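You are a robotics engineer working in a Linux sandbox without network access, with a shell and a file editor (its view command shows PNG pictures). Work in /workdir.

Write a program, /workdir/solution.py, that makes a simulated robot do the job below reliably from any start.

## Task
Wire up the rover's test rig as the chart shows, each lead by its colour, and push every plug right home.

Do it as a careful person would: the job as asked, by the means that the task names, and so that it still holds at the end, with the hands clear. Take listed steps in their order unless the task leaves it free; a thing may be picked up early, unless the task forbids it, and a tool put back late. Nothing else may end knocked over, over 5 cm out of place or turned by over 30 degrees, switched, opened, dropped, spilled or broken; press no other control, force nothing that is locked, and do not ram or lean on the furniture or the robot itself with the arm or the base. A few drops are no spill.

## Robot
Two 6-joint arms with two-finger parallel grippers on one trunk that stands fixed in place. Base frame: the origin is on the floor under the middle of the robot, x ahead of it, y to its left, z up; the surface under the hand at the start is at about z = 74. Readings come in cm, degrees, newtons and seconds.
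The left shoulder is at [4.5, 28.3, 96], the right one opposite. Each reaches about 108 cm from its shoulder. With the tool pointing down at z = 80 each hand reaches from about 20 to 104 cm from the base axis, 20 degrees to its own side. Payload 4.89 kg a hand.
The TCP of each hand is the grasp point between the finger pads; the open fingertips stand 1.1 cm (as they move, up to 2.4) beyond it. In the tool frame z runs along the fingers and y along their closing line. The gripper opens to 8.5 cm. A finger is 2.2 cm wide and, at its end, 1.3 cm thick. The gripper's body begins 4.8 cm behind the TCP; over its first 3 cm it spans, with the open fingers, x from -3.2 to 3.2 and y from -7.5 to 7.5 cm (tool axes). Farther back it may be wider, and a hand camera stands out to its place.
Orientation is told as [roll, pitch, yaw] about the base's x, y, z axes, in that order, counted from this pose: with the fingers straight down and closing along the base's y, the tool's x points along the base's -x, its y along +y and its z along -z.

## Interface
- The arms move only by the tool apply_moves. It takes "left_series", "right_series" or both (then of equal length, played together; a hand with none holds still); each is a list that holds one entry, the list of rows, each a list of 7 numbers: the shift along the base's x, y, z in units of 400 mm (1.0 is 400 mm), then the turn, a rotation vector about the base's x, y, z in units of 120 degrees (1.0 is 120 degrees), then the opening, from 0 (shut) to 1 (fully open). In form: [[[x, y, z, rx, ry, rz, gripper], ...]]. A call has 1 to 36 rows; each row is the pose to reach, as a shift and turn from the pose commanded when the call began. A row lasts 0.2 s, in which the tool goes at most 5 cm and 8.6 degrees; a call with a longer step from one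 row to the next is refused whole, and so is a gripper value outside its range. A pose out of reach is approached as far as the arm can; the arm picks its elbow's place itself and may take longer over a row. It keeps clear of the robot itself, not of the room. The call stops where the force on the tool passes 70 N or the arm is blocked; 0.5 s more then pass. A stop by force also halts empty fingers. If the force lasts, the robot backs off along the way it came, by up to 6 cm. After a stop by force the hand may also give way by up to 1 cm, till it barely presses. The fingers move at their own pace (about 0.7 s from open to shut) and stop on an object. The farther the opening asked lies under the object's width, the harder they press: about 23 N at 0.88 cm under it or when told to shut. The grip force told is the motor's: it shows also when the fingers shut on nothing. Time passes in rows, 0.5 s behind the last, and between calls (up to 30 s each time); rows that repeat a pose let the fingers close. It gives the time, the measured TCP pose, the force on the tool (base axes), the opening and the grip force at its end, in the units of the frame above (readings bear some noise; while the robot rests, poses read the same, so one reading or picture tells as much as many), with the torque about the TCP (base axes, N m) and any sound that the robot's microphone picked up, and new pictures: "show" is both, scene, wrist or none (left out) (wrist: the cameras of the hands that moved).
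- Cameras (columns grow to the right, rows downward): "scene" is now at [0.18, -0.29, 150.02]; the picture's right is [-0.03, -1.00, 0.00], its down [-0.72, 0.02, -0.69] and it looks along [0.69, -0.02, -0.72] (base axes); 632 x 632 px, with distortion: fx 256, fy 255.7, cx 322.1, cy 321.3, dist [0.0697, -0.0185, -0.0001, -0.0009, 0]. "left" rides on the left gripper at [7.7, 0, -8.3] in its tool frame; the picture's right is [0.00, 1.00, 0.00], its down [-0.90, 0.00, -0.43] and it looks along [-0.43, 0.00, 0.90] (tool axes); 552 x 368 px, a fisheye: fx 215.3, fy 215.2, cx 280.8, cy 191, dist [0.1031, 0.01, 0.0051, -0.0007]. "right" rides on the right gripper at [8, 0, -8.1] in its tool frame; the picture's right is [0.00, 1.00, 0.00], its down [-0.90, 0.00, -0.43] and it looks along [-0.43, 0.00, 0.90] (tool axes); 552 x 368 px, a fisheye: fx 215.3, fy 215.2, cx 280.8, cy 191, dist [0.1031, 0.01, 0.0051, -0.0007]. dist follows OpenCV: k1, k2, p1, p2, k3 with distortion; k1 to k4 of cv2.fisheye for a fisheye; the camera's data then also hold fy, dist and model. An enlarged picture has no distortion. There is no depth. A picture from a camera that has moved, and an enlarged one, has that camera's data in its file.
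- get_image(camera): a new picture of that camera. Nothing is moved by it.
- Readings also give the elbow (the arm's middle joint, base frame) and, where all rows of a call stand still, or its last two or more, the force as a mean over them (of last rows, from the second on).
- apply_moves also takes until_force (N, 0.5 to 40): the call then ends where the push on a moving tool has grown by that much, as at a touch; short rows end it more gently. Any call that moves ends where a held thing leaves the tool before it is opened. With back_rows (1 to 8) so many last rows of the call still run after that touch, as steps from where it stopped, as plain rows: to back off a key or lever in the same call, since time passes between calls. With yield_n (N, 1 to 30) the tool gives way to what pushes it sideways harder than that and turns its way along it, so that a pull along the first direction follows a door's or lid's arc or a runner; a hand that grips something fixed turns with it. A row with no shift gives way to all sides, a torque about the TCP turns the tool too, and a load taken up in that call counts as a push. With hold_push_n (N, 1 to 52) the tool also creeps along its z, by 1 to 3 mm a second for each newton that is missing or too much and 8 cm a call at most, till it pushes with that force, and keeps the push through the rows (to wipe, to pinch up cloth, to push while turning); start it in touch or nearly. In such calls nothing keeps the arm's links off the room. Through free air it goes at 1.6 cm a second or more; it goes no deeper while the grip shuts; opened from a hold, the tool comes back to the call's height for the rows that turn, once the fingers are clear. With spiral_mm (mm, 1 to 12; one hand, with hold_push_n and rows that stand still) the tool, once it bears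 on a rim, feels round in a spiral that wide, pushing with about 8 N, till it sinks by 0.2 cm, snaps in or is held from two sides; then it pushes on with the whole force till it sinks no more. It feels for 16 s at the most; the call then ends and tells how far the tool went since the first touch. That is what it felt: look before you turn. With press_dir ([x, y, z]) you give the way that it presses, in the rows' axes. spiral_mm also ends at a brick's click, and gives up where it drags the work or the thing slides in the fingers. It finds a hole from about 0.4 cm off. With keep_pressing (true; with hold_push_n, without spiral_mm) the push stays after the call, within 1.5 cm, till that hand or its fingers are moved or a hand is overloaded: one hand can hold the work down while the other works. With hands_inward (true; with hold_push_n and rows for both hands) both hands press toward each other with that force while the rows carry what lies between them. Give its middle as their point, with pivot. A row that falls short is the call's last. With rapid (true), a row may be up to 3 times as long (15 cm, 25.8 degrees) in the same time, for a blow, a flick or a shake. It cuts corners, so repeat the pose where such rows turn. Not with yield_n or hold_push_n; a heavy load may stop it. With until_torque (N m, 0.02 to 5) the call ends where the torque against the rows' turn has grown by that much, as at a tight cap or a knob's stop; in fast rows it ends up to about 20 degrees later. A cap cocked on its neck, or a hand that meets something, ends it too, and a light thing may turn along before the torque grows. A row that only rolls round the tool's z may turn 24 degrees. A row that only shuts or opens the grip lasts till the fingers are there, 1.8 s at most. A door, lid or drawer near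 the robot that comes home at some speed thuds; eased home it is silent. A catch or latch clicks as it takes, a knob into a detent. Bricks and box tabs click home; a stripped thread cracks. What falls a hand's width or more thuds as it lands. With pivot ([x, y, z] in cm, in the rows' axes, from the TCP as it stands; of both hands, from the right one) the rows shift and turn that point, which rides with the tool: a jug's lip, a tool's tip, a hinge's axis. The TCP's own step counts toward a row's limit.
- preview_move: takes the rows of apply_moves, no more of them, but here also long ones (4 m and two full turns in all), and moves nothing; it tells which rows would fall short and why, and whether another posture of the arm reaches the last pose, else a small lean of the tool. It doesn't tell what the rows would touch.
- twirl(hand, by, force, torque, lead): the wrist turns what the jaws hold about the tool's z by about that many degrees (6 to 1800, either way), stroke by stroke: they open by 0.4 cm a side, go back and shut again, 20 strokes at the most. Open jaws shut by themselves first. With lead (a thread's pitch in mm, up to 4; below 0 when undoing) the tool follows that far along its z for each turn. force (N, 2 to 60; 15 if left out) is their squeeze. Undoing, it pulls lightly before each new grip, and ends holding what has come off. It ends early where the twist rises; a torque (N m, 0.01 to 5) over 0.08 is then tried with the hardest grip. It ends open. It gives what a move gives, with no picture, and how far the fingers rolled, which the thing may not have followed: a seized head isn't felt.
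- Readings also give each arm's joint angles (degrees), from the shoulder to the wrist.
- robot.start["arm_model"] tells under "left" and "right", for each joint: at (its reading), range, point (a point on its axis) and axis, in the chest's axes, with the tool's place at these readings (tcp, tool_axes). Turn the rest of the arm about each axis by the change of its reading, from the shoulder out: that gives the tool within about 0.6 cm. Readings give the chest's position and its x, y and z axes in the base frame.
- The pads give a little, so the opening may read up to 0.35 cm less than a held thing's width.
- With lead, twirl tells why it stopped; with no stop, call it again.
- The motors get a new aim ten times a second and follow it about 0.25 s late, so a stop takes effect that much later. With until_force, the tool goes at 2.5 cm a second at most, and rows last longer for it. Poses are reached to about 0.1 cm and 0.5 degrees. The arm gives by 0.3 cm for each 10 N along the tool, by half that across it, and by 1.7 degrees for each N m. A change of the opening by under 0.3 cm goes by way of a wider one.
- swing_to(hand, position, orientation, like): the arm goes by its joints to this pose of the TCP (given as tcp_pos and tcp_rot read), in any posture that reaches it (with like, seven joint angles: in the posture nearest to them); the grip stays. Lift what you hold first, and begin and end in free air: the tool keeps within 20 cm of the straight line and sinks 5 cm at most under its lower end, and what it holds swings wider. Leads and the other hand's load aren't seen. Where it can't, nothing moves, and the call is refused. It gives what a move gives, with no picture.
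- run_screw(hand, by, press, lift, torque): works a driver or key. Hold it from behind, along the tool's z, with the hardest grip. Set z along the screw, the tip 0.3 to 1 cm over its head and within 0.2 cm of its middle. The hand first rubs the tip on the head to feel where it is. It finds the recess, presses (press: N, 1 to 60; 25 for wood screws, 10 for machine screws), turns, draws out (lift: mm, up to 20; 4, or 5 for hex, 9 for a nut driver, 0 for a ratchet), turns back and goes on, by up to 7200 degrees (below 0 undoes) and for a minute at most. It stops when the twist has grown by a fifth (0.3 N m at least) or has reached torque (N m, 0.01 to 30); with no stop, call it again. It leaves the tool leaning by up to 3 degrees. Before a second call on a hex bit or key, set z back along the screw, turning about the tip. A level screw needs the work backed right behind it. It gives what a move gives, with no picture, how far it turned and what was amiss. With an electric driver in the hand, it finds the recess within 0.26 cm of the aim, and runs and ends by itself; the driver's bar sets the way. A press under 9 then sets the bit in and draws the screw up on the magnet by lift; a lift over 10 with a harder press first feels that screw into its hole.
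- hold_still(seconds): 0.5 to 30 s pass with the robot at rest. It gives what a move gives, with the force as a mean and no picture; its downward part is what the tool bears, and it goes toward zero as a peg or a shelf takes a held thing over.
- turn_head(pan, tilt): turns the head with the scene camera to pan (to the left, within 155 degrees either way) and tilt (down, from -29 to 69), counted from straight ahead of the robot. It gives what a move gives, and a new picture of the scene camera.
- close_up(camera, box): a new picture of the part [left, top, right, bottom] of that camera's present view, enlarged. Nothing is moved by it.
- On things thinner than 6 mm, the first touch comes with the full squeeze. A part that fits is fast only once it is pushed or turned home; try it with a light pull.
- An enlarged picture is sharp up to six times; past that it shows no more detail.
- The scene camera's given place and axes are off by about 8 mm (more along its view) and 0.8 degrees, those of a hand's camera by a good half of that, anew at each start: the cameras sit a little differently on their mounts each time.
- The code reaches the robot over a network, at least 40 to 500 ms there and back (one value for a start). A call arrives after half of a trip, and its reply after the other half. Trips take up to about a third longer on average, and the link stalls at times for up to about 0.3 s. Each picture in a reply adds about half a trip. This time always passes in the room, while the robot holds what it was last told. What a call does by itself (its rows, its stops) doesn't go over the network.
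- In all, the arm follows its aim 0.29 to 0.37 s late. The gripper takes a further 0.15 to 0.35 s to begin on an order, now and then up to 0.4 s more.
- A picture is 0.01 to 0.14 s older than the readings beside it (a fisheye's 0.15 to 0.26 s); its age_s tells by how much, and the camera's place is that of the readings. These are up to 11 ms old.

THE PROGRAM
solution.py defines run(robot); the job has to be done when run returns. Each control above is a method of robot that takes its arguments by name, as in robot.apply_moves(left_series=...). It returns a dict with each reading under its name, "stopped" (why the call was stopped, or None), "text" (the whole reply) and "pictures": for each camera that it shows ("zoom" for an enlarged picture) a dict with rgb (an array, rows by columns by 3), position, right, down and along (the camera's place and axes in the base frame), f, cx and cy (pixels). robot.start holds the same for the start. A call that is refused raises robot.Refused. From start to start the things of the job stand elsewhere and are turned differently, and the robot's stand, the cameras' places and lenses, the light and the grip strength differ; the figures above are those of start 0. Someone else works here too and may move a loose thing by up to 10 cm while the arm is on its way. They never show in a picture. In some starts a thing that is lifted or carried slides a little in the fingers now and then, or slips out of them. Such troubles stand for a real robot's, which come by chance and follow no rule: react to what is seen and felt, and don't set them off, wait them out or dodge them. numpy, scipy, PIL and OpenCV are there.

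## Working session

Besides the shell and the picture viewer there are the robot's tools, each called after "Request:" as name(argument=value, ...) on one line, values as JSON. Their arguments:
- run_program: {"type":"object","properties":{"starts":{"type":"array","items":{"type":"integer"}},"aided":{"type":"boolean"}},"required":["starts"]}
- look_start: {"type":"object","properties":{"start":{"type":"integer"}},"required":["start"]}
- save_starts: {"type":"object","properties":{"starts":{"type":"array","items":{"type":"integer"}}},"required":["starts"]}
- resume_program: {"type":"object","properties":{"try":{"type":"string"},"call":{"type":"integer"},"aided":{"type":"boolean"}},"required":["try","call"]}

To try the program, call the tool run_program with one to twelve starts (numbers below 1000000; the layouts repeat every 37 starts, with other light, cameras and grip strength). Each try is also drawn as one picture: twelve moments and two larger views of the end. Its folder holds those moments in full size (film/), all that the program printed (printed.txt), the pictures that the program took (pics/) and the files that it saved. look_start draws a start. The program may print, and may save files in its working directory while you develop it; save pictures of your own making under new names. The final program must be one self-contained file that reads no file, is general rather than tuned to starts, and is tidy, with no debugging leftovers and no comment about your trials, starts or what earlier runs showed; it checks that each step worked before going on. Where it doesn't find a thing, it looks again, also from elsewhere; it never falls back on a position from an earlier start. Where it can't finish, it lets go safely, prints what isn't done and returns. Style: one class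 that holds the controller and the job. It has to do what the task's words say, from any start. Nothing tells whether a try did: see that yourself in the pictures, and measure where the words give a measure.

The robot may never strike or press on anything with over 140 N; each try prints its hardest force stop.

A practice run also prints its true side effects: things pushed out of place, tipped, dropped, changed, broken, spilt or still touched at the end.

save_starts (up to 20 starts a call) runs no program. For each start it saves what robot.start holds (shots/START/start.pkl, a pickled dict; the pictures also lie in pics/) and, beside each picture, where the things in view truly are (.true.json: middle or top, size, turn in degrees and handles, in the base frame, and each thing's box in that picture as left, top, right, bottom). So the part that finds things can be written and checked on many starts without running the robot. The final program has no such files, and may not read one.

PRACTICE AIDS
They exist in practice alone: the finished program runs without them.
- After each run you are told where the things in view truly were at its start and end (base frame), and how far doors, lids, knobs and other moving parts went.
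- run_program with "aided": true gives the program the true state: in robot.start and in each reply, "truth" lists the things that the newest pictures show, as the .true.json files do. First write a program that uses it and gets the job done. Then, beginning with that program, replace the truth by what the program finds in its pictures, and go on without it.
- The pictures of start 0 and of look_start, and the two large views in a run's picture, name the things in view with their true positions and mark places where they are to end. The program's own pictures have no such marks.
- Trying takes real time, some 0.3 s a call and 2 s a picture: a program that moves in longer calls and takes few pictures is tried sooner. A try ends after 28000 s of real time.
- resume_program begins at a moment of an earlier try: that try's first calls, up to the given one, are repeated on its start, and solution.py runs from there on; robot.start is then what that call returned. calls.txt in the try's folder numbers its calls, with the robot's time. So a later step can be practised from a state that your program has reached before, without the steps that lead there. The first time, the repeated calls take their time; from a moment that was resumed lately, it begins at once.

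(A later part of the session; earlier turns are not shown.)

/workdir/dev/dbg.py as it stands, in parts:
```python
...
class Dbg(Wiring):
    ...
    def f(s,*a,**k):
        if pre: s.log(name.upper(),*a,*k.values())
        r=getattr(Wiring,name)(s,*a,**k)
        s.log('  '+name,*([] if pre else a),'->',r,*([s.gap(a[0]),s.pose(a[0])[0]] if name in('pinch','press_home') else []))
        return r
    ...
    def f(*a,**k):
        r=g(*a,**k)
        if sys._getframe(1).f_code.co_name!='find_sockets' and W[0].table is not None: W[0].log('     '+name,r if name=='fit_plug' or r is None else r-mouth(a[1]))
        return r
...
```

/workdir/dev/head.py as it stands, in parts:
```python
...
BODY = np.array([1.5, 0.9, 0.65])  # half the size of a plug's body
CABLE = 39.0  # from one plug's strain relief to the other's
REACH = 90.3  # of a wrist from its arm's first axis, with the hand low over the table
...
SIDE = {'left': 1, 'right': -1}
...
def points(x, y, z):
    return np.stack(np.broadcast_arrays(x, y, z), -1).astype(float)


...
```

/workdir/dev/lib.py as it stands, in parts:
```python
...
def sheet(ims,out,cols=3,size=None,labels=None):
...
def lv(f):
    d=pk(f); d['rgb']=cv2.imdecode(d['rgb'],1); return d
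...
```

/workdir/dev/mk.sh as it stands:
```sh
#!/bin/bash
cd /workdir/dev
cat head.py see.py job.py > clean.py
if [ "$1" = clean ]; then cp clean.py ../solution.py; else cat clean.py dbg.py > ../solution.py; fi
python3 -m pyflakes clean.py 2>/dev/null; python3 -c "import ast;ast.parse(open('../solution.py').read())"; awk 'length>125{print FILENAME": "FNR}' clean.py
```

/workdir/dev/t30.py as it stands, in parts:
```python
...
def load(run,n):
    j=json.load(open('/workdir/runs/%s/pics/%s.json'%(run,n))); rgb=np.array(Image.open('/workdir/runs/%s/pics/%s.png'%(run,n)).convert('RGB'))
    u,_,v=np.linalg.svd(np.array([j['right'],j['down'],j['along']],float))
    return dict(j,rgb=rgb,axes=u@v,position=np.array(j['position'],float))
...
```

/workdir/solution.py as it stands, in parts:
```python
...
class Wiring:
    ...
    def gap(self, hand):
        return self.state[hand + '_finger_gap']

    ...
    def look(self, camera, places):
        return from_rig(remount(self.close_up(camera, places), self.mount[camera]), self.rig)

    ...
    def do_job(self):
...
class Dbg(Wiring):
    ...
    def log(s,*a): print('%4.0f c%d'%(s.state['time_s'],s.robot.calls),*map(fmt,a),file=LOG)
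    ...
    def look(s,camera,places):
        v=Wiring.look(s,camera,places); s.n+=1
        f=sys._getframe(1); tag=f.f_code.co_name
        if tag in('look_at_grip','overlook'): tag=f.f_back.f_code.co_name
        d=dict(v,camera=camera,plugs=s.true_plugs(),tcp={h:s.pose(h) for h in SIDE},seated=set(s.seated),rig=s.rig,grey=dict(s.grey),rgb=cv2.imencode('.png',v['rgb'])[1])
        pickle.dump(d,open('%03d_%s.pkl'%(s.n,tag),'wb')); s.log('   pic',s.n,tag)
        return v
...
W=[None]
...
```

View /workdir/dev/o.png

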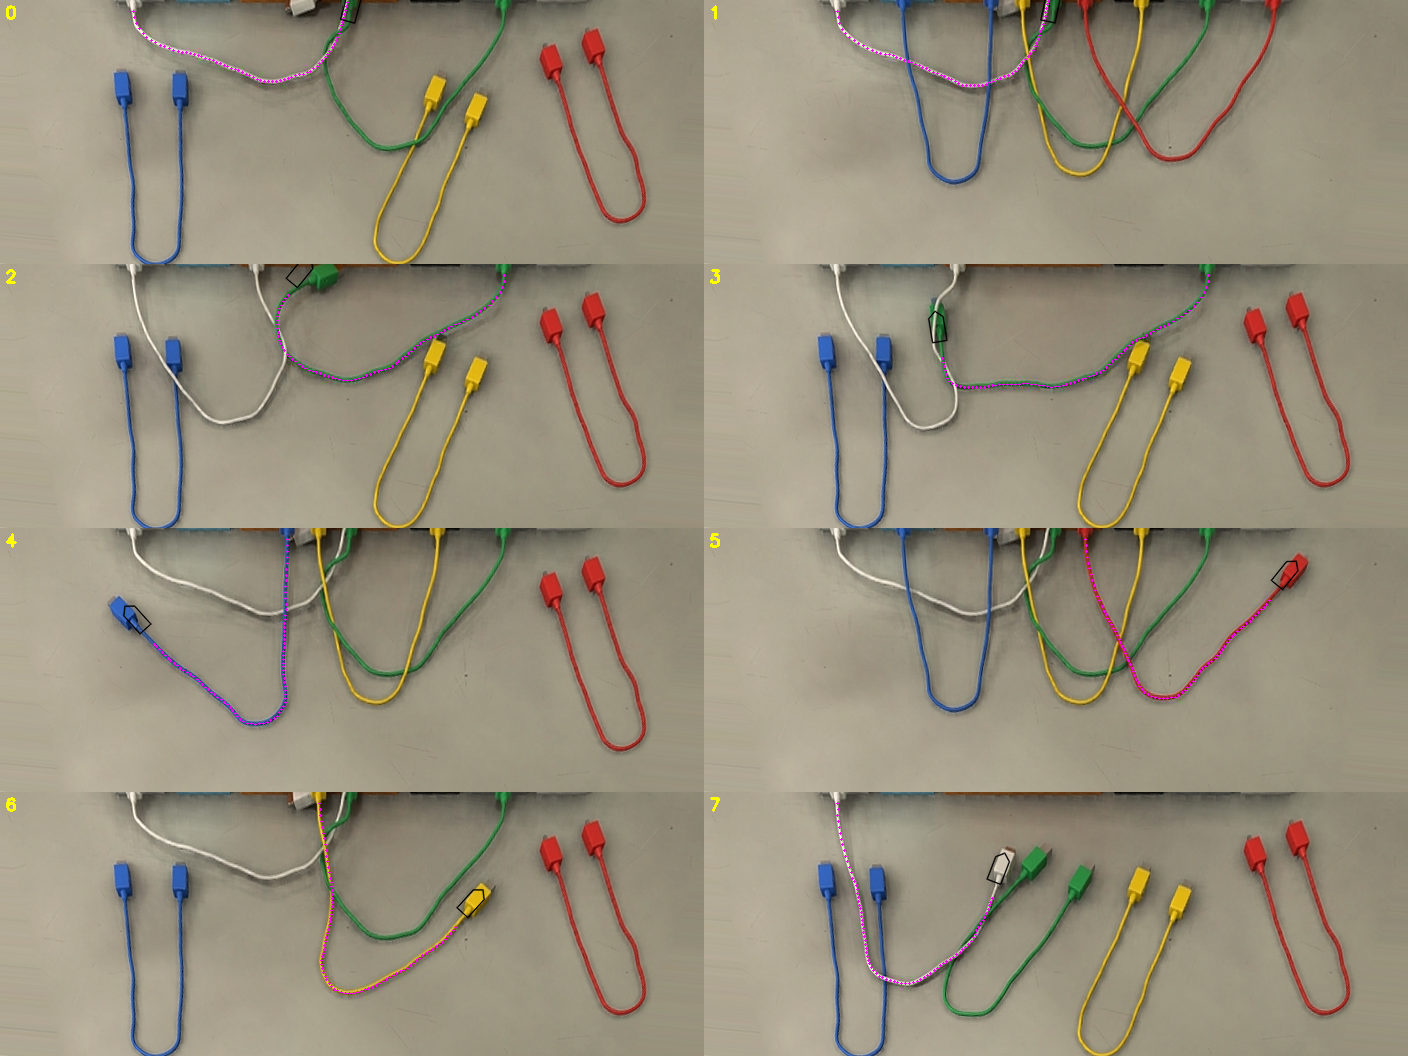

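Request:
save_starts(starts=[31])

```text
shots/31: start.pkl, pics/000_scene.true.json, pics/000_right.true.json, pics/000_left.true.json
```

```bash
cd /workdir/dev; sed -i 's/^CABLE = 39.0/CABLE = 41.0/' head.py; cat > resume_tail.py <<'EOF'
def run(robot):
    class P:
        start=pickle.load(open('/workdir/shots/%d/start.pkl'%START,'rb')); Refused=robot.Refused
        def __getattr__(s,n): return getattr(robot,n)
    W[0]=w=Dbg(P()); w.state.update(robot.hold_still(seconds=0.5))
    w.rig,w.mount=pickle.load(open('/workdir/dev/cal.pkl','rb')); w.seated=set(SEATED); w.grip={h:w.gap(h)/8.5 for h in SIDE}
    w.find_rig=lambda:True
    if STOP:
        ns=w.next_socket
        def nxt():
            if STOP(w): raise SystemExit
            return ns()
        w.next_socket=nxt
    try: w.do_job()
    except SystemExit: pass
    except Exception: w.log(traceback.format_exc()); print(traceback.format_exc()[-600:]); return
    w.look('scene',points([0,0,-26,-26],[34,-42,34,-42],0))
    print('t=%.0f'%w.state['time_s'],w.nf,w.seated)
EOF
./mk.sh; cat resume_tail.py >> ../solution.py; cat >> ../solution.py <<'EOF'
START=31; SEATED=['GPS unit','GPS','DRIVER unit']
STOP=lambda w: len(w.seated)>=4
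EOF
```

```text
(no output)
```

Request:
resume_program(try="031_start31", call=214, aided=true)

```text
start 31: the program ran to its end; ended at 825 s after 135 calls; force stops 1, the hardest at 102 N; side effects: none; picture: runs/033_start31/film.png
truly, at the start (base frame, cm): white lead middle [66.7, 8.2, 74.4]; white plug middle [79.3, 10.0, 74.6], turned -93.0 degrees; white plug middle [78.8, 5.0, 74.6], turned -94.0 degrees; blue lead middle [70.1, 23.0, 74.3]; blue plug middle [82.7, 25.0, 74.6], turned -93.0 degrees; blue plug middle [82.3, 19.4, 74.6], turned -93.0 degrees; yellow lead middle [65.1, -10.6, 74.3]; yellow plug middle [77.8, -13.0, 74.6], turned -113.0 degrees; yellow plug middle [75.6, -18.1, 74.6], turned -113.0 degrees; green lead middle [67.2, 1.2, 74.4]; green plug middle [80.0, -0.4, 74.6], turned -109.0 degrees; green plug middle [78.1, -5.8, 74.6], turned -111.0 degrees; red lead middle [70.8, -34.4, 74.3]; red plug middle [81.5, -27.5, 74.6], turned -70.0 degrees; red plug middle [83.4, -32.7, 74.6], turned -70.0 degrees
truly, at the end (base frame, cm): white lead middle [82.2, 8.0, 76.1]; white plug middle [87.6, 23.1, 76.7], turned -66.0 degrees; white plug middle [87.9, 9.0, 76.8], turned -89.0 degrees; blue lead middle [67.7, 19.4, 74.3]; blue plug middle [80.0, 27.1, 74.6], turned -70.0 degrees; blue plug middle [79.4, 11.7, 74.6], turned -107.0 degrees; yellow lead middle [65.1, -10.6, 74.3]; yellow plug middle [77.8, -13.0, 74.6], turned -113.0 degrees; yellow plug middle [75.6, -18.1, 74.6], turned -113.0 degrees; green lead middle [76.5, -11.1, 75.3]; green plug middle [88.1, -2.3, 76.8], turned -91.0 degrees; green plug middle [88.1, -21.0, 76.8], turned -92.0 degrees; red lead middle [70.8, -34.4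, 74.3]; red plug middle [81.5, -27.5, 74.6], turned -70.0 degrees; red plug middle [83.4, -32.7, 74.6], turned -70.0 degrees; wiring chart middle [113.9, 0.5, 87.3], turned -89.0 degrees
t=822 ['GPS', 'GPS', 'DRIVE'] {'DRIVE', 'GPS', 'DRIVER unit', 'GPS unit'}
```

```bash
cd /workdir/runs; ls -d 03[1-9]_start31; cut -c1-260 033_start31/log.txt | grep -v "fit_plug\|find_socket" | head -120
```

```text
031_start31
033_start31
 509 c2    pic 1 survey
 509 c2 INSPECT GPS
 514 c4    pic 2 inspect
 514 c4   inspect -> None
 514 c4 INSPECT GPS unit
 518 c6    pic 3 inspect
 518 c6   inspect -> fit0.81 [ -0.54   0.11   0.    -0.     1.55 -12.96]
 518 c6 survey 2 (w[-4.   -2.25] y-21 s0.74 b[-9.5  25.62] y30 s0.88 b[-8.38 11.62] y-6 s0.84 y[-11.62 -14.38] y-21 s0.81 y[-13.88 -19.5 ] y-21 s0.83 g[-5.5  -4.12] y-54 s0.85 r[ -7.75 -29.  ] y18 s0.86 r[ -5.88 -34.25] y21 s0.85) [0.3 0.2 0.3 0.2 0.1 0.3 0.2 
 518 c6 PLAN (GPS) w[-4.   -2.25] y-21 s0.74 {risk:0.00 room:-0.87}
 523 c8    pic 4 hover
 523 c8   hover left 0 w[-4.15 -2.28] y-18 s0.94 err[ 0.11 -0.09  0.04] tyaw-18 tilt90 {green:[0.   0.18]} hem grip [-0.12  0.2   0.  ] -17.96 -0.95
 523 c8    way along None
 523 c8 TOW left 0 GPS
 526 c10    pic 5 tow
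 543 c16   pinch left [-14.36   2.62   0.2 ] R[  0.   0. -45.] 0.06 -> True 0.29 [-14.21   2.64   2.41]
 543 c16 PULL left GPS -44.96 9.00
 550 c17   pull -> None
 561 c20   tow -> None
 561 c20   fetch -> False
 564 c22    pic 6 survey
 564 c22 INSPECT GPS unit
 569 c24    pic 7 inspect
 569 c24   inspect -> fit0.82 [ -0.55   0.11   0.01   0.     0.9  -13.19]
 569 c24 survey 2 (w[-11.5   8.5] y33 s0.77 b[-9.5  25.62] y27 s0.89 b[-8.38 11.62] y-6 s0.84 y[-11.75 -14.38] y-24 s0.82 y[-13.88 -19.5 ] y-21 s0.84 g[-10.88   5.75] y-9 s0.80 r[ -7.75 -29.  ] y18 s0.86 r[ -6.   -34.25] y21 s0.85) [0.3 0.2 0.3 0.1 0.1 0.4 0.2
 569 c24 PLAN (GPS) w[-11.5   8.5] y33 s0.77 {risk:0.00 room:-0.63}
 574 c26    pic 8 hover
 574 c26   hover left 0 w[-11.59   8.31] y34 s0.88 err[ 0.2  -0.02  0.04] tyaw34 tilt90 {green:[0.   0.14] blue:[0.   2.67]} hem grip [-0.12 -0.    0.  ] 33.61 -0.79
 574 c26    way along None
 574 c26 TOW left 0 GPS
 577 c28    pic 9 tow
 592 c33      mv l {until_force:4} ([-20.28   7.31   2.45] R[  0.1   0.  -38.5]) F [-0.2  0.8  0.4] gap 1.09 stopped in row 7 (left hand): the force on the tool changed by as much as was asked; the commanded pose now li
 593 c34   pinch left [-20.17   7.28   0.2 ] R[  0.    0.  -38.4] 0.06 -> True 0.22 [-20.28   7.31   2.45]
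 593 c34 PULL left GPS -38.39 4.50
 598 c35   pull -> None
 609 c38   tow -> None
 609 c38   fetch -> False
 611 c40    pic 10 survey
 611 c40 INSPECT GPS unit
 616 c42    pic 11 inspect
 616 c42   inspect -> fit0.79 [ -0.49   0.07   0.02   0.     0.65 -13.57]
 616 c42 survey 2 (w[-13.75   8.88] y33 s0.76 b[-9.25 25.75] y21 s0.88 b[-8.38 11.62] y-6 s0.84 y[-11.75 -14.38] y-24 s0.82 y[-13.88 -19.5 ] y-21 s0.84 g[-13.12   6.  ] y-12 s0.80 r[ -7.75 -29.  ] y18 s0.86 r[ -6.   -34.25] y21 s0.85) [0.3 0.3 0.3 0.1 0.1 0.5 
 616 c42 PLAN (GPS) w[-13.75   8.88] y33 s0.76 {risk:0.00 room:-0.45}
 621 c44    pic 12 hover
 621 c44   hover left 0 w[-13.84   8.61] y34 s0.88 err[ 0.15 -0.02  0.04] tyaw35 tilt90 {green:[0.   0.11] blue:[0.   2.75]} hem grip [-0.12  0.2   0.  ] 34.09 -0.68
 621 c44    way along 1.75
 621 c44 PLOUGH left 0 GPS
 635 c51    pic 13 plough
 637 c53    pic 14 plough
 637 c53   plough -> True
 641 c55   pinch left [-13.83   7.92   0.65] R[ 0.   0.  28.5] 0.48 -> True 1.80 [-13.81   7.87   2.91]
 641 c56    pic 15 grasp
 641 c56   refit ([ 0.06 -0.05  2.26] R[0. 0. 0.]) err[ 0.14 -0.02 -0.06] tyaw28 tilt90
 658 c63    pic 16 insert
 658 c63   refit ([0.09 0.01 2.26] R[0. 0. 0.]) err[ 0.16 -0.01 -0.02] tyaw0 tilt91
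 668 c68      mv l {until_force:16} ([-1.3   7.62  5.1 ] R[ 0.1  0.7 -0.1]) F [-9.3  -0.72 -1.4 ] gap 1.80 None heard: snap
 670 c69      mv l {until_force:10.70} ([-1.26  7.61  5.1 ] R[0.2 0.8 0. ]) F [-0.8  0.1 -0.5] gap 1.80 stopped in row 5 (left hand): the force on the tool changed by as much as was asked; the commanded pose now li
 670 c69   press_home left -> True 1.80 [-1.26  7.61  5.1 ]
 678 c71   fetch -> True
 682 c73    pic 17 survey
 682 c73 INSPECT GPS unit
 686 c75    pic 18 inspect
 686 c75   inspect -> fit0.80 [ -0.57   0.09   0.02   0.     0.96 -14.11]
 686 c75 survey 3 (b[-9.25 25.75] y21 s0.88 b[-10.    10.25] y-18 s0.84 y[-11.75 -14.38] y-24 s0.68 y[-13.88 -19.5 ] y-21 s0.83 g[-1.12  5.38] y-54 s0.51 r[ -7.75 -29.  ] y18 s0.86 r[ -6.   -34.25] y21 s0.85) [0.3 0.1 0.1 0.1 1.4 0.2 0.1]
 686 c75 PLAN (DRIVE) g[-1.12  5.38] y-54 s0.51 {risk:0.00 room:-2.55}
 691 c77    pic 19 hover
 694 c79    pic 20 hover
 694 c79   hover left 14 g[-2.34  5.35] y-36 s0.65 err[ 0.2   0.02 -0.86] tyaw-40 tilt66 {white:[0.   2.25]} hem grip [-0.5 -0.2  0. ] -36.00 -1.02
 694 c79    way along None
 694 c79 TOW left 14 DRIVE
 698 c81    pic 21 tow
 714 c87   pinch left [-9.3   4.66  0.2 ] R[  0. -14.  63.] 0.06 -> True 0.32 [-9.63  4.05  2.68]
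 714 c87 PULL left DRIVE 63.00 9.00
 721 c88   pull -> None
 732 c91   tow -> None
 732 c91   fetch -> False
 735 c93    pic 22 survey
 735 c93 INSPECT GPS unit
 740 c95    pic 23 inspect
 740 c95   inspect -> fit0.83 [ -0.51   0.04  -0.    -0.     0.23 -10.5 ]
 740 c95 survey 3 (b[-9.25 25.75] y21 s0.88 b[-10.    10.25] y-18 s0.84 y[-11.75 -14.38] y-24 s0.82 y[-13.88 -19.5 ] y-21 s0.84 g[-8.88  3.5 ] y-12 s0.81 r[ -7.75 -29.  ] y18 s0.86 r[ -5.88 -34.25] y21 s0.85) [0.3 0.1 0.1 0.1 0.5 0.2 0.2]
 740 c95 PLAN (DRIVE) g[-8.88  3.5 ] y-12 s0.81 {risk:0.00 room:1.88}
 750 c98    pic 24 hover
 750 c98   hover right 7 g[-9.12  3.38] y-14 s0.56 err[ 0.25 -0.07 -0.26] tyaw-14 tilt88 {white:[0.   2.52]}  grip [-0.12 -0.    0.  ] -13.75 2.14
 750 c98 BRUSH right 7 DRIVE <pic>
 750 c98    way [ 0.   -0.25  0.  ]
 764 c107    pic 25 brush
 769 c110   brush -> True
 772 c112   pinch right [-9.11  3.59  0.65] R[  0.   -7.  -11.9] 0.48 -> True 1.84 [-9.43  3.69  3.03]
 772 c113    pic 26 grasp
 772 c113   refit ([-0.24 -0.03  2.43] R[-0.  7. -0.]) err[ 0.24 -0.1  -0.16] tyaw-13 tilt90
 783 c116    pic 27 insert
 783 c116   refit ([-0.35 -0.01  2.44] R[-0.  7. -0.]) err[ 0.37  0.02 -0.21] tyaw-1 tilt91
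 794 c121      mv r {until_force:16} ([-2.19 -3.72  5.15] R[ 0.2 -6.6  0. ]) F [ 0.1  0.3 -1.1] gap 1.84 stopped in row 15 (right hand): the force on the tool changed by as much as was asked; the commanded pose now 
 798 c122      mv r {until_force:20} ([-1.8  -3.75  5.13] R[ 0.2 -6.5  0.2]) F [-1.2  2.  -1.6] gap 1.84 stopped in row 13 (right hand): the force on the tool changed by as much as was asked; the commanded pose now  heard: snap
 803 c125      mv r {until_force:22.50} ([-1.76 -3.73  5.1 ] R[-0.1 -6.4  0.1]) F [-2.9  -1.01 -1.1 ] gap 1.84 stopped in row 10 (right hand): the force on the tool changed by as much as was asked; the commanded pose now 
 806 c127   press_home right -> True 1.84 [-1.78 -3.74  5.08]
 814 c129   fetch -> True
 817 c131    pic 28 survey
 817 c131 INSPECT GPS unit
 822 c133    pic 29 inspect
 822 c133   inspect -> fit0.58 [-0.45 -0.23 -0.01 -0.    7.88  7.74]
 822 c133 survey 4 (b[-9.25 25.75] y21 s0.88 b[-10.    10.25] y-18 s0.85 y[-11.75 -14.38] y-24 s0.82 y[-13.88 -19.5 ] y-21 s0.84 r[ -7.75 -29.  ] y18 s0.86 r[ -6.   -34.25] y21 s0.85) [0.3 0.1 0.1 0.1 0.2 0.1]
 822 c134    pic 30 run
```

```bash
cd /workdir/dev; cat > ps.py <<'EOF'
import sys,glob,cv2,numpy as np
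from lib import sheet,lv
run,a,b=sys.argv[1],int(sys.argv[2]),int(sys.argv[3])
F=[f for f in sorted(glob.glob('/workdir/runs/%s/*.pkl'%run)) if a<=int(f.split('/')[-1].split('_')[0])<=b]
ims=[np.clip(lv(f)['rgb']*1.35,0,255).astype(np.uint8) for f in F]
ims=[i[int(i.shape[0]*.2):int(i.shape[0]*.7),int(i.shape[1]*.1):int(i.shape[1]*.9)] if 'survey' in f or '_run' in f else i for i,f in zip(ims,F)]
ims=[cv2.resize(i,None,fx=min(380/i.shape[1],300/i.shape[0]),fy=min(380/i.shape[1],300/i.shape[0]),interpolation=cv2.INTER_AREA) for i in ims]
sheet(ims,'o.png',cols=5,labels=[f.split('/')[-1][:-4] for f in F])
EOF
python3 ps.py 033_start31 0 30
```

```text
(no output)
```

View /workdir/dev/o.png

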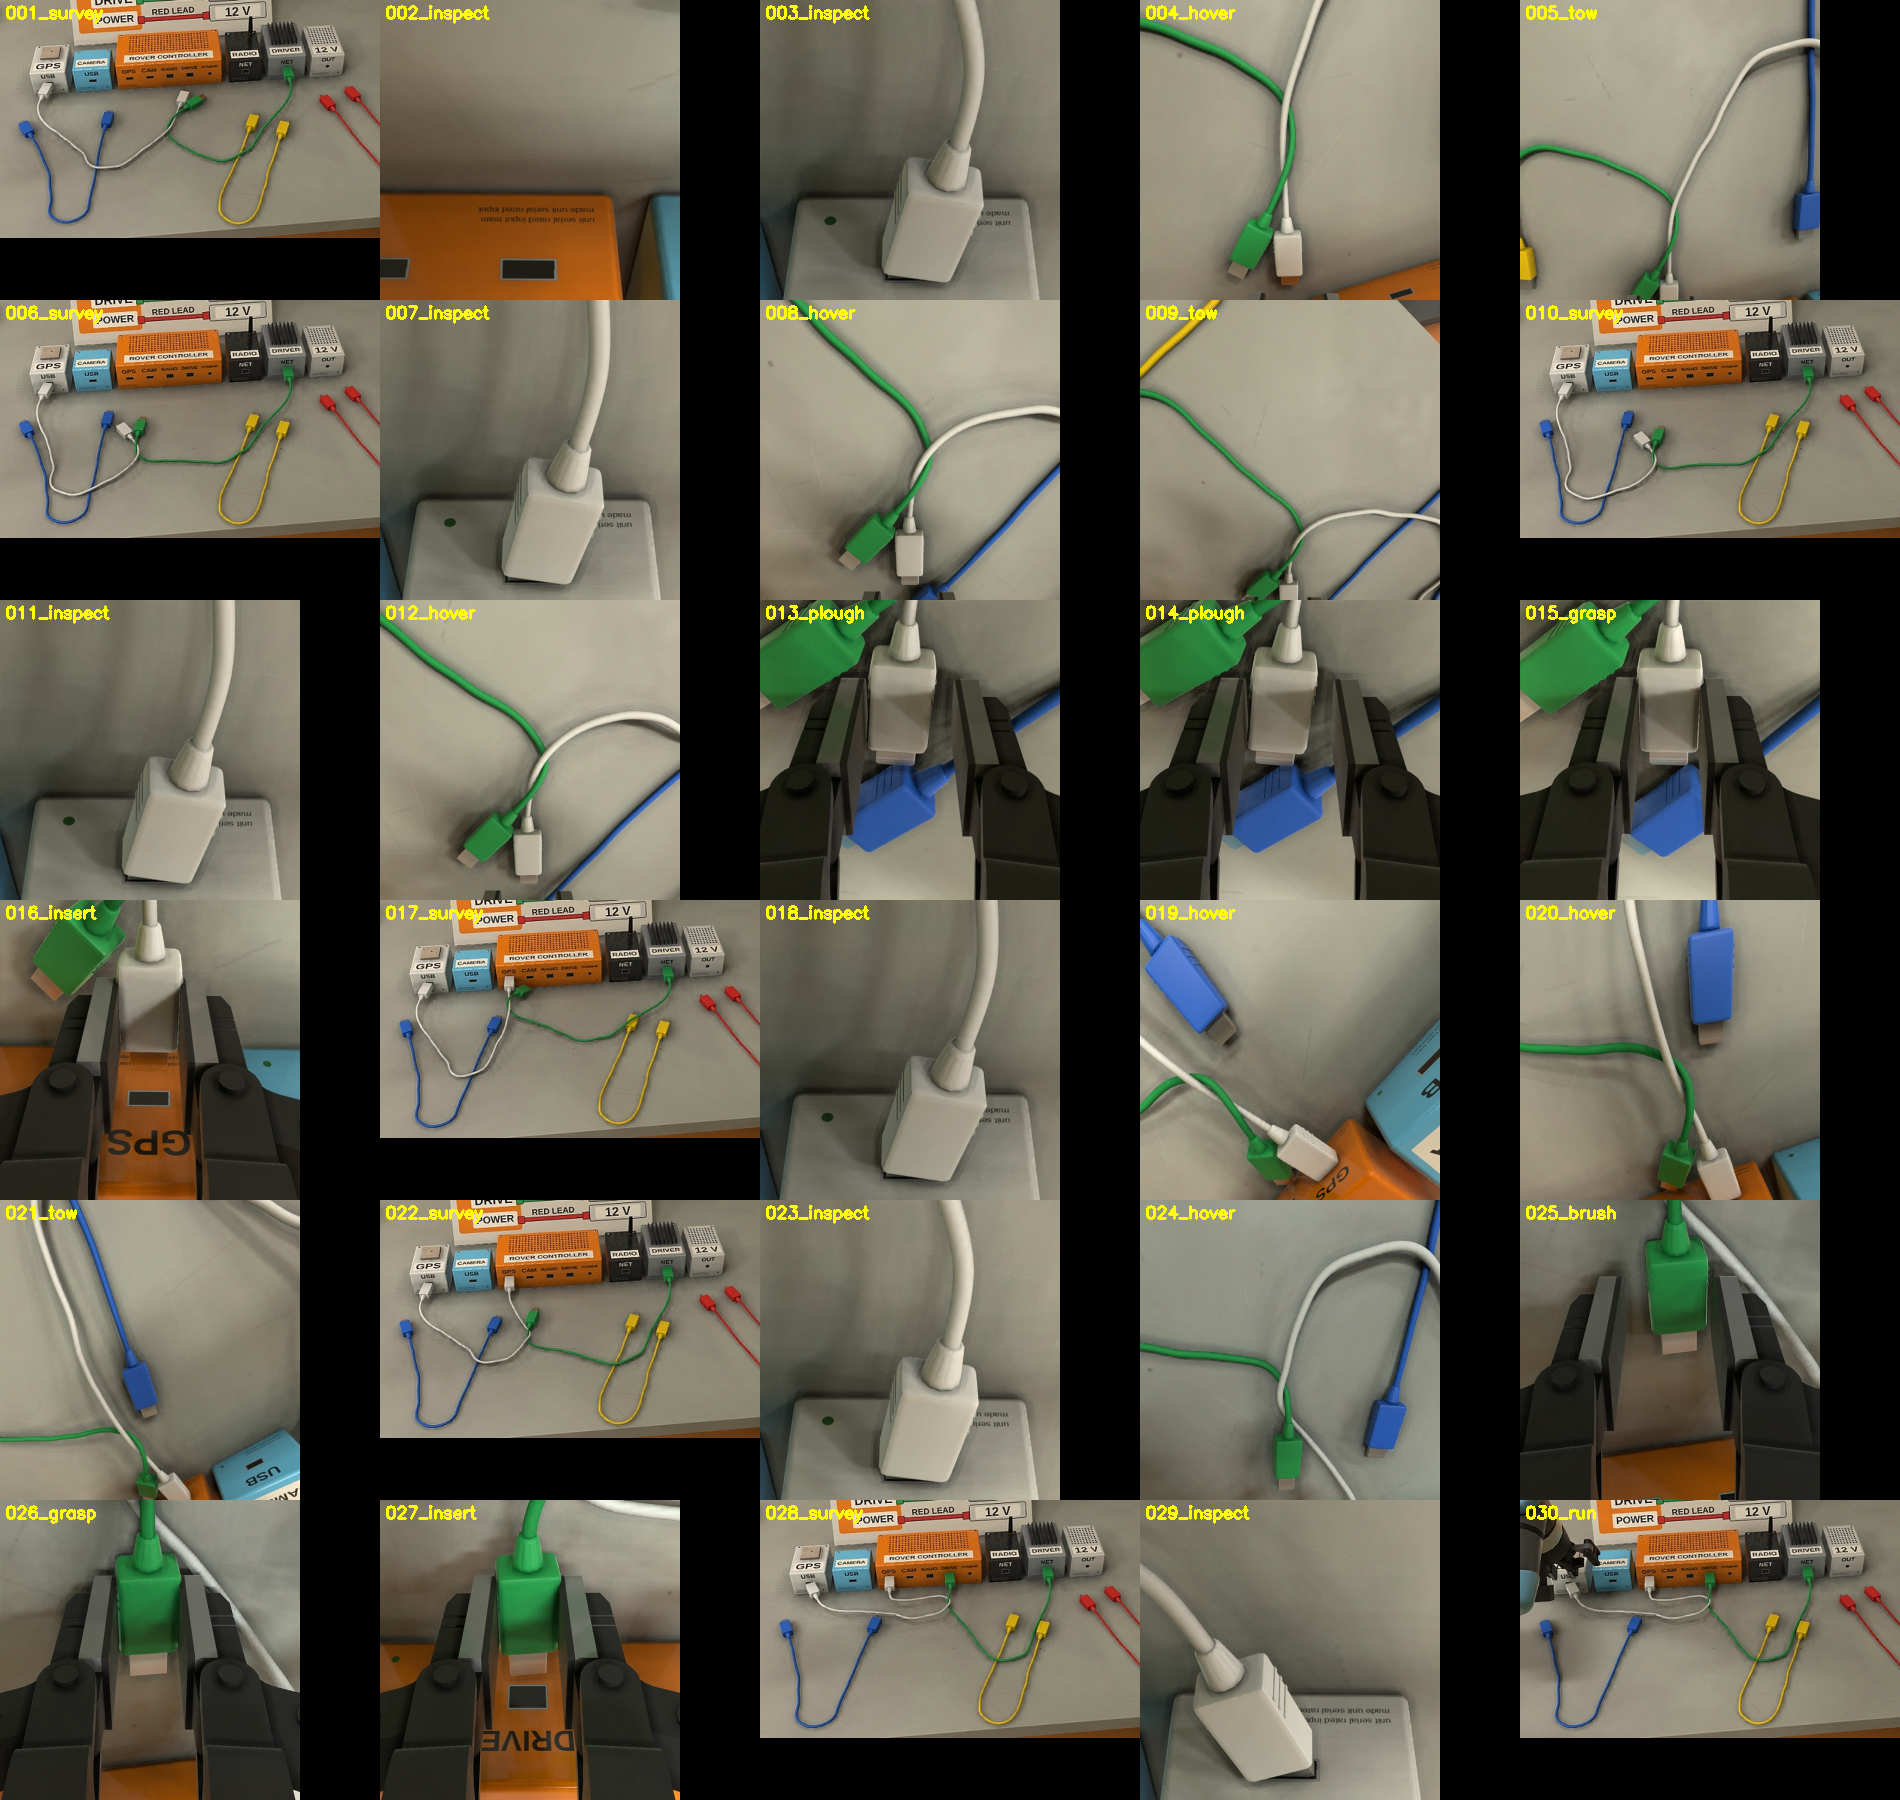

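```bash
cd /workdir/dev; ./mk.sh; grep -c "solution" ../solution.py; tail -4 ../solution.py
```

```text
0
    except Exception: w.log(traceback.format_exc()); print(traceback.format_exc()[-600:]); return
    w.look('scene',points([0,0,-26,-26],[34,-42,34,-42],0))
    w.log('END',w.failures,[(t['colour'][0],t['place'],round(t['yaw']),t['score']) for t in w.true_plugs()])
    print('t=%.0f'%w.state['time_s'],w.nf)
```

Request:
run_program(starts=[31,68,105,142,179,216,253,290], aided=true)

```text
start 31: the program ran to its end; ended at 1156 s after 494 calls; force stops 0; side effects: none; picture: runs/034_start31/film.png
truly, at the start (base frame, cm): white lead middle [66.7, 8.2, 74.4]; white plug middle [79.3, 10.0, 74.6], turned -93.0 degrees; white plug middle [78.8, 5.0, 74.6], turned -94.0 degrees; blue lead middle [70.1, 23.0, 74.3]; blue plug middle [82.7, 25.0, 74.6], turned -93.0 degrees; blue plug middle [82.3, 19.4, 74.6], turned -93.0 degrees; yellow lead middle [65.1, -10.6, 74.3]; yellow plug middle [77.8, -13.0, 74.6], turned -113.0 degrees; yellow plug middle [75.6, -18.1, 74.6], turned -113.0 degrees; green lead middle [67.2, 1.2, 74.4]; green plug middle [80.0, -0.4, 74.6], turned -109.0 degrees; green plug middle [78.1, -5.8, 74.6], turned -111.0 degrees; red lead middle [70.8, -34.4, 74.3]; red plug middle [81.5, -27.5, 74.6], turned -70.0 degrees; red plug middle [83.4, -32.7, 74.6], turned -70.0 degrees
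truly, at the end (base frame, cm): white lead middle [76.5, 14.4, 75.4]; white plug middle [87.9, 24.0, 76.8], turned -90.0 degrees; white plug middle [87.9, 9.1, 76.8], turned -90.0 degrees; blue lead middle [75.7, 11.1, 75.5]; blue plug middle [87.9, 16.0, 76.9], turned -90.0 degrees; blue plug middle [87.9, 5.3, 76.9], turned -90.0 degrees; yellow lead middle [76.1, -6.6, 75.3]; yellow plug middle [88.1, 1.5, 76.8], turned -90.0 degrees; yellow plug middle [88.1, -13.0, 76.7], turned -90.0 degrees; green lead middle [76.6, -9.9, 75.3]; green plug middle [88.1, -2.3, 76.8], turned -90.0 degrees; green plug middle [88.1, -21.0, 76.8], turned -90.0 degrees; red lead middle [76.8, -17.5, 75.5]; red plug middle [88.0, -6.1, 76.8], turned -90.0 degrees; red plug middle [88.0, -29.0, 76.9], turned -90.0 degrees
stress False throw False
All ten plugs are home.
t=1155 ['DRIVE']

start 68: the program ran to its end; ended at 1073 s after 486 calls; force stops 0; side effects: none; picture: runs/034_start68/film.png
truly, at the start (base frame, cm): white lead middle [66.7, 8.2, 74.4]; white plug middle [79.3, 10.0, 74.6], turned -93.0 degrees; white plug middle [78.8, 5.0, 74.6], turned -94.0 degrees; blue lead middle [70.1, 23.0, 74.3]; blue plug middle [82.7, 25.0, 74.6], turned -93.0 degrees; blue plug middle [82.3, 19.4, 74.6], turned -93.0 degrees; yellow lead middle [65.1, -10.6, 74.3]; yellow plug middle [77.8, -13.0, 74.6], turned -113.0 degrees; yellow plug middle [75.6, -18.1, 74.6], turned -113.0 degrees; green lead middle [67.2, 1.2, 74.4]; green plug middle [80.0, -0.4, 74.6], turned -109.0 degrees; green plug middle [78.1, -5.8, 74.6], turned -111.0 degrees; red lead middle [70.8, -34.4, 74.3]; red plug middle [81.5, -27.5, 74.6], turned -70.0 degrees; red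 plug middle [83.4, -32.7, 74.6], turned -70.0 degrees
truly, at the end (base frame, cm): white lead middle [81.0, 10.0, 75.8]; white plug middle [87.9, 24.0, 76.8], turned -90.0 degrees; white plug middle [87.9, 9.1, 76.8], turned -90.0 degrees; blue lead middle [75.7, 10.4, 75.3]; blue plug middle [87.9, 16.0, 76.8], turned -90.0 degrees; blue plug middle [87.9, 5.3, 76.8], turned -90.0 degrees; yellow lead middle [76.0, -6.1, 75.2]; yellow plug middle [88.1, 1.5, 76.8], turned -90.0 degrees; yellow plug middle [88.1, -13.0, 76.8], turned -90.0 degrees; green lead middle [77.2, -9.2, 75.2]; green plug middle [88.1, -2.3, 76.8], turned -90.0 degrees; green plug middle [88.1, -21.0, 76.8], turned -90.0 degrees; red lead middle [76.8, -17.5, 75.4]; red plug middle [88.0, -6.1, 76.8], turned -90.0 degrees; red plug middle [88.0, -29.0, 76.8], turned -90.0 degrees
stress False throw False
All ten plugs are home.
t=1072 ['DRIVE', 'DRIVE']

start 105: the program ran to its end; ended at 1113 s after 546 calls; force stops 0; side effects: none; picture: runs/034_start105/film.png
truly, at the start (base frame, cm): white lead middle [66.7, 8.2, 74.4]; white plug middle [79.3, 10.0, 74.6], turned -92.0 degrees; white plug middle [78.8, 5.1, 74.6], turned -94.0 degrees; blue lead middle [70.1, 23.0, 74.3]; blue plug middle [82.7, 25.0, 74.6], turned -93.0 degrees; blue plug middle [82.3, 19.5, 74.6], turned -93.0 degrees; yellow lead middle [65.1, -10.6, 74.3]; yellow plug middle [77.8, -12.9, 74.6], turned -113.0 degrees; yellow plug middle [75.6, -18.1, 74.6], turned -113.0 degrees; green lead middle [67.2, 1.2, 74.4]; green plug middle [80.0, -0.4, 74.6], turned -109.0 degrees; green plug middle [78.1, -5.7, 74.6], turned -111.0 degrees; red lead middle [70.8, -34.4, 74.3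]; red plug middle [81.5, -27.4, 74.6], turned -70.0 degrees; red plug middle [83.5, -32.7, 74.6], turned -70.0 degrees
truly, at the end (base frame, cm): white lead middle [76.6, 13.8, 75.2]; white plug middle [87.9, 24.0, 76.8], turned -90.0 degrees; white plug middle [87.9, 9.1, 76.8], turned -90.0 degrees; blue lead middle [75.7, 11.0, 75.3]; blue plug middle [87.9, 16.0, 76.8], turned -90.0 degrees; blue plug middle [87.9, 5.3, 76.8], turned -90.0 degrees; yellow lead middle [76.1, -6.5, 75.3]; yellow plug middle [88.1, 1.5, 76.8], turned -90.0 degrees; yellow plug middle [88.2, -12.9, 76.8], turned -90.0 degrees; green lead middle [76.6, -9.8, 75.3]; green plug middle [88.1, -2.2, 76.8], turned -90.0 degrees; green plug middle [88.2, -20.9, 76.8], turned -90.0 degrees; red lead middle [76.8, -17.4, 75.4]; red plug middle [88.0, -6.1, 76.7], turned -90.0 degrees; red plug middle [88.0, -29.0, 76.8], turned -90.0 degrees
stress False throw False
All ten plugs are home.
t=1113 ['GPS', 'GPS', 'GPS', 'DRIVE']

start 142: the program ran to its end; ended at 1264 s after 572 calls; force stops 0; side effects: none; picture: runs/034_start142/film.png
truly, at the start (base frame, cm): white lead middle [66.7, 8.2, 74.4]; white plug middle [79.3, 10.0, 74.6], turned -92.0 degrees; white plug middle [78.8, 5.1, 74.6], turned -94.0 degrees; blue lead middle [70.1, 23.0, 74.3]; blue plug middle [82.7, 25.0, 74.6], turned -93.0 degrees; blue plug middle [82.3, 19.5, 74.6], turned -93.0 degrees; yellow lead middle [65.1, -10.6, 74.3]; yellow plug middle [77.8, -12.9, 74.6], turned -113.0 degrees; yellow plug middle [75.6, -18.1, 74.6], turned -113.0 degrees; green lead middle [67.2, 1.2, 74.4]; green plug middle [80.0, -0.4, 74.6], turned -109.0 degrees; green plug middle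 [78.1, -5.7, 74.6], turned -111.0 degrees; red lead middle [70.8, -34.4, 74.3]; red plug middle [81.5, -27.4, 74.6], turned -70.0 degrees; red plug middle [83.5, -32.7, 74.6], turned -70.0 degrees
truly, at the end (base frame, cm): white lead middle [81.0, 10.7, 75.8]; white plug middle [87.9, 24.0, 76.8], turned -90.0 degrees; white plug middle [87.9, 9.1, 76.8], turned -90.0 degrees; blue lead middle [75.7, 10.4, 75.4]; blue plug middle [87.9, 16.0, 76.8], turned -90.0 degrees; blue plug middle [87.9, 5.3, 76.8], turned -90.0 degrees; yellow lead middle [76.0, -5.5, 75.1]; yellow plug middle [88.1, 1.5, 76.8], turned -90.0 degrees; yellow plug middle [88.2, -12.9, 76.8], turned -90.0 degrees; green lead middle [77.9, -8.4, 75.2]; green plug middle [88.1, -2.2, 76.8], turned -90.0 degrees; green plug middle [88.2, -21.0, 76.8], turned -90.0 degrees; red lead middle [76.9, -17.4, 75.4]; red plug middle [88.0, -6.1, 76.8], turned -90.0 degrees; red plug middle [88.0, -29.0, 76.8], turned -90.0 degrees
stress False throw False
All ten plugs are home.
t=1264 ['DRIVE', 'DRIVE', 'DRIVE', 'DRIVE', 'RADIO']

start 179: the program ran to its end; ended at 1149 s after 518 calls; force stops 0; side effects: none; picture: runs/034_start179/film.png
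truly, at the start (base frame, cm): white lead middle [66.7, 8.2, 74.4]; white plug middle [79.3, 10.0, 74.6], turned -93.0 degrees; white plug middle [78.8, 5.0, 74.6], turned -94.0 degrees; blue lead middle [70.1, 23.0, 74.3]; blue plug middle [82.7, 25.0, 74.6], turned -93.0 degrees; blue plug middle [82.3, 19.4, 74.6], turned -93.0 degrees; yellow lead middle [65.1, -10.6, 74.3]; yellow plug middle [77.8, -13.0, 74.6], turned -113.0 degrees; yellow plug middle [75.6, -18.1, 74.6], turned -113.0 degrees; green lead middle [67.2, 1.2, 74.4]; green plug middle [80.0, -0.4, 74.6], turned -109.0 degrees; green plug middle [78.1, -5.8, 74.6], turned -111.0 degrees; red lead middle [70.8, -34.4, 74.3]; red plug middle [81.5, -27.5, 74.6], turned -70.0 degrees; red plug middle [83.4, -32.7, 74.6], turned -70.0 degrees
truly, at the end (base frame, cm): white lead middle [80.9, 10.1, 75.8]; white plug middle [87.9, 24.0, 76.8], turned -90.0 degrees; white plug middle [87.9, 9.1, 76.8], turned -90.0 degrees; blue lead middle [75.7, 10.3, 75.4]; blue plug middle [87.9, 16.0, 76.8], turned -90.0 degrees; blue plug middle [87.9, 5.3, 76.8], turned -90.0 degrees; yellow lead middle [76.0, -5.9, 75.2]; yellow plug middle [88.1, 1.5, 76.8], turned -90.0 degrees; yellow plug middle [88.1, -13.0, 76.8], turned -90.0 degrees; green lead middle [77.4, -9.0, 75.2]; green plug middle [88.1, -2.3, 76.8], turned -90.0 degrees; green plug middle [88.1, -21.0, 76.8], turned -90.0 degrees; red lead middle [76.8, -17.4, 75.4]; red plug middle [88.0, -6.1, 76.8], turned -90.0 degrees; red plug middle [88.0, -29.0, 76.8], turned -90.0 degrees
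stress False throw False
All ten plugs are home.
t=1149 ['DRIVE', 'DRIVE']

start 216: the program ran to its end; ended at 1181 s after 499 calls; force stops 0; side effects: none; picture: runs/034_start216/film.png
truly, at the start (base frame, cm): white lead middle [66.7, 8.2, 74.4]; white plug middle [79.3, 10.0, 74.6], turned -93.0 degrees; white plug middle [78.8, 5.0, 74.6], turned -94.0 degrees; blue lead middle [70.1, 23.0, 74.3]; blue plug middle [82.7, 25.0, 74.6], turned -93.0 degrees; blue plug middle [82.3, 19.4, 74.6], turned -93.0 degrees; yellow lead middle [65.1, -10.6, 74.3]; yellow plug middle [77.8, -13.0, 74.6], turned -113.0 degrees; yellow plug middle [75.6, -18.1, 74.6], turned -113.0 degrees; green lead middle [67.2, 1.2, 74.4]; green plug middle [80.0, -0.4, 74.6], turned -109.0 degrees; green plug middle [78.1, -5.8, 74.6], turned -111.0 degrees; red lead middle [70.8, -34.4, 74.3]; red plug middle [81.5, -27.5, 74.6], turned -70.0 degrees; red plug middle [83.4, -32.7, 74.6], turned -70.0 degrees
truly, at the end (base frame, cm): white lead middle [76.6, 14.2, 75.4]; white plug middle [87.9, 24.0, 76.8], turned -90.0 degrees; white plug middle [87.9, 9.1, 76.8], turned -90.0 degrees; blue lead middle [75.7, 11.0, 75.4]; blue plug middle [87.9, 16.0, 76.8], turned -90.0 degrees; blue plug middle [87.9, 5.3, 76.8], turned -90.0 degrees; yellow lead middle [76.1, -6.7, 75.4]; yellow plug middle [88.1, 1.5, 76.8], turned -90.0 degrees; yellow plug middle [88.1, -13.0, 76.8], turned -90.0 degrees; green lead middle [76.6, -10.0, 75.4]; green plug middle [88.1, -2.3, 76.8], turned -90.0 degrees; green plug middle [88.1, -21.0, 76.8], turned -90.0 degrees; red lead middle [76.8, -17.5, 75.4]; red plug middle [88.0, -6.1, 76.8], turned -90.0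 degrees; red plug middle [88.0, -29.0, 76.8], turned -90.0 degrees
stress False throw False
All ten plugs are home.
t=1180 ['DRIVE']

start 253: the program ran to its end; ended at 1039 s after 492 calls; force stops 0; side effects: none; picture: runs/034_start253/film.png
truly, at the start (base frame, cm): white lead middle [66.7, 8.2, 74.4]; white plug middle [79.3, 10.0, 74.6], turned -93.0 degrees; white plug middle [78.8, 5.0, 74.6], turned -94.0 degrees; blue lead middle [70.1, 23.0, 74.3]; blue plug middle [82.7, 25.0, 74.6], turned -93.0 degrees; blue plug middle [82.3, 19.4, 74.6], turned -93.0 degrees; yellow lead middle [65.1, -10.6, 74.3]; yellow plug middle [77.8, -13.0, 74.6], turned -113.0 degrees; yellow plug middle [75.6, -18.1, 74.6], turned -113.0 degrees; green lead middle [67.2, 1.2, 74.4]; green plug middle [80.0, -0.4, 74.6], turned -109.0 degrees; green plug middle [78.1, -5.8, 74.6], turned -111.0 degrees; red lead middle [70.8, -34.4, 74.3]; red plug middle [81.5, -27.5, 74.6], turned -70.0 degrees; red plug middle [83.4, -32.7, 74.6], turned -70.0 degrees
truly, at the end (base frame, cm): white lead middle [80.8, 10.1, 75.7]; white plug middle [87.9, 24.0, 76.8], turned -90.0 degrees; white plug middle [87.9, 9.1, 76.7], turned -90.0 degrees; blue lead middle [75.7, 10.3, 75.3]; blue plug middle [87.9, 16.0, 76.8], turned -90.0 degrees; blue plug middle [87.9, 5.3, 76.8], turned -90.0 degrees; yellow lead middle [76.0, -6.1, 75.2]; yellow plug middle [88.1, 1.5, 76.8], turned -90.0 degrees; yellow plug middle [88.1, -13.0, 76.8], turned -90.0 degrees; green lead middle [77.3, -9.2, 75.2]; green plug middle [88.1, -2.3, 76.8], turned -90.0 degrees; green plug middle [88.1, -21.0, 76.8], turned -90.0 degrees; red lead middle [76.8, -17.5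, 75.4]; red plug middle [88.0, -6.1, 76.8], turned -90.0 degrees; red plug middle [88.0, -29.0, 76.8], turned -90.0 degrees
stress False throw False
All ten plugs are home.
t=1038 ['DRIVE']

start 290: the program ran to its end; ended at 1525 s after 746 calls; force stops 0; side effects: none; picture: runs/034_start290/film.png
truly, at the start (base frame, cm): white lead middle [66.7, 8.2, 74.4]; white plug middle [79.3, 10.0, 74.6], turned -93.0 degrees; white plug middle [78.8, 5.0, 74.6], turned -94.0 degrees; blue lead middle [70.1, 23.0, 74.3]; blue plug middle [82.7, 25.0, 74.6], turned -93.0 degrees; blue plug middle [82.3, 19.4, 74.6], turned -93.0 degrees; yellow lead middle [65.1, -10.6, 74.3]; yellow plug middle [77.8, -13.0, 74.6], turned -113.0 degrees; yellow plug middle [75.6, -18.1, 74.6], turned -113.0 degrees; green lead middle [67.2, 1.2, 74.4]; green plug middle [80.0, -0.4, 74.6], turned -109.0 degrees; green plug middle [78.1, -5.8, 74.6], turned -111.0 degrees; red lead middle [70.8, -34.4, 74.3]; red plug middle [81.5, -27.5, 74.6], turned -70.0 degrees; red plug middle [83.4, -32.7, 74.6], turned -70.0 degrees
truly, at the end (base frame, cm): white lead middle [77.0, 13.9, 75.3]; white plug middle [87.9, 24.0, 76.7], turned -90.0 degrees; white plug middle [87.9, 9.1, 76.8], turned -90.0 degrees; blue lead middle [75.7, 11.0, 75.4]; blue plug middle [87.9, 16.0, 76.8], turned -90.0 degrees; blue plug middle [87.9, 5.3, 76.8], turned -90.0 degrees; yellow lead middle [76.0, -5.7, 75.1]; yellow plug middle [88.1, 1.5, 76.8], turned -90.0 degrees; yellow plug middle [88.1, -13.0, 76.8], turned -90.0 degrees; green lead middle [77.9, -8.5, 75.3]; green plug middle [88.1, -2.3, 76.8], turned -90.0 degrees; green plug middle [88.1, -21.0,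 76.8], turned -90.0 degrees; red lead middle [76.8, -17.4, 75.4]; red plug middle [88.0, -6.1, 76.8], turned -90.0 degrees; red plug middle [88.0, -29.0, 76.8], turned -90.0 degrees
stress False throw False
All ten plugs are home.
t=1525 ['DRIVE', 'DRIVE', 'DRIVE', 'DRIVE', 'DRIVE', 'DRIVE', 'DRIVE', 'GPS', 'GPS', 'GPS']
```

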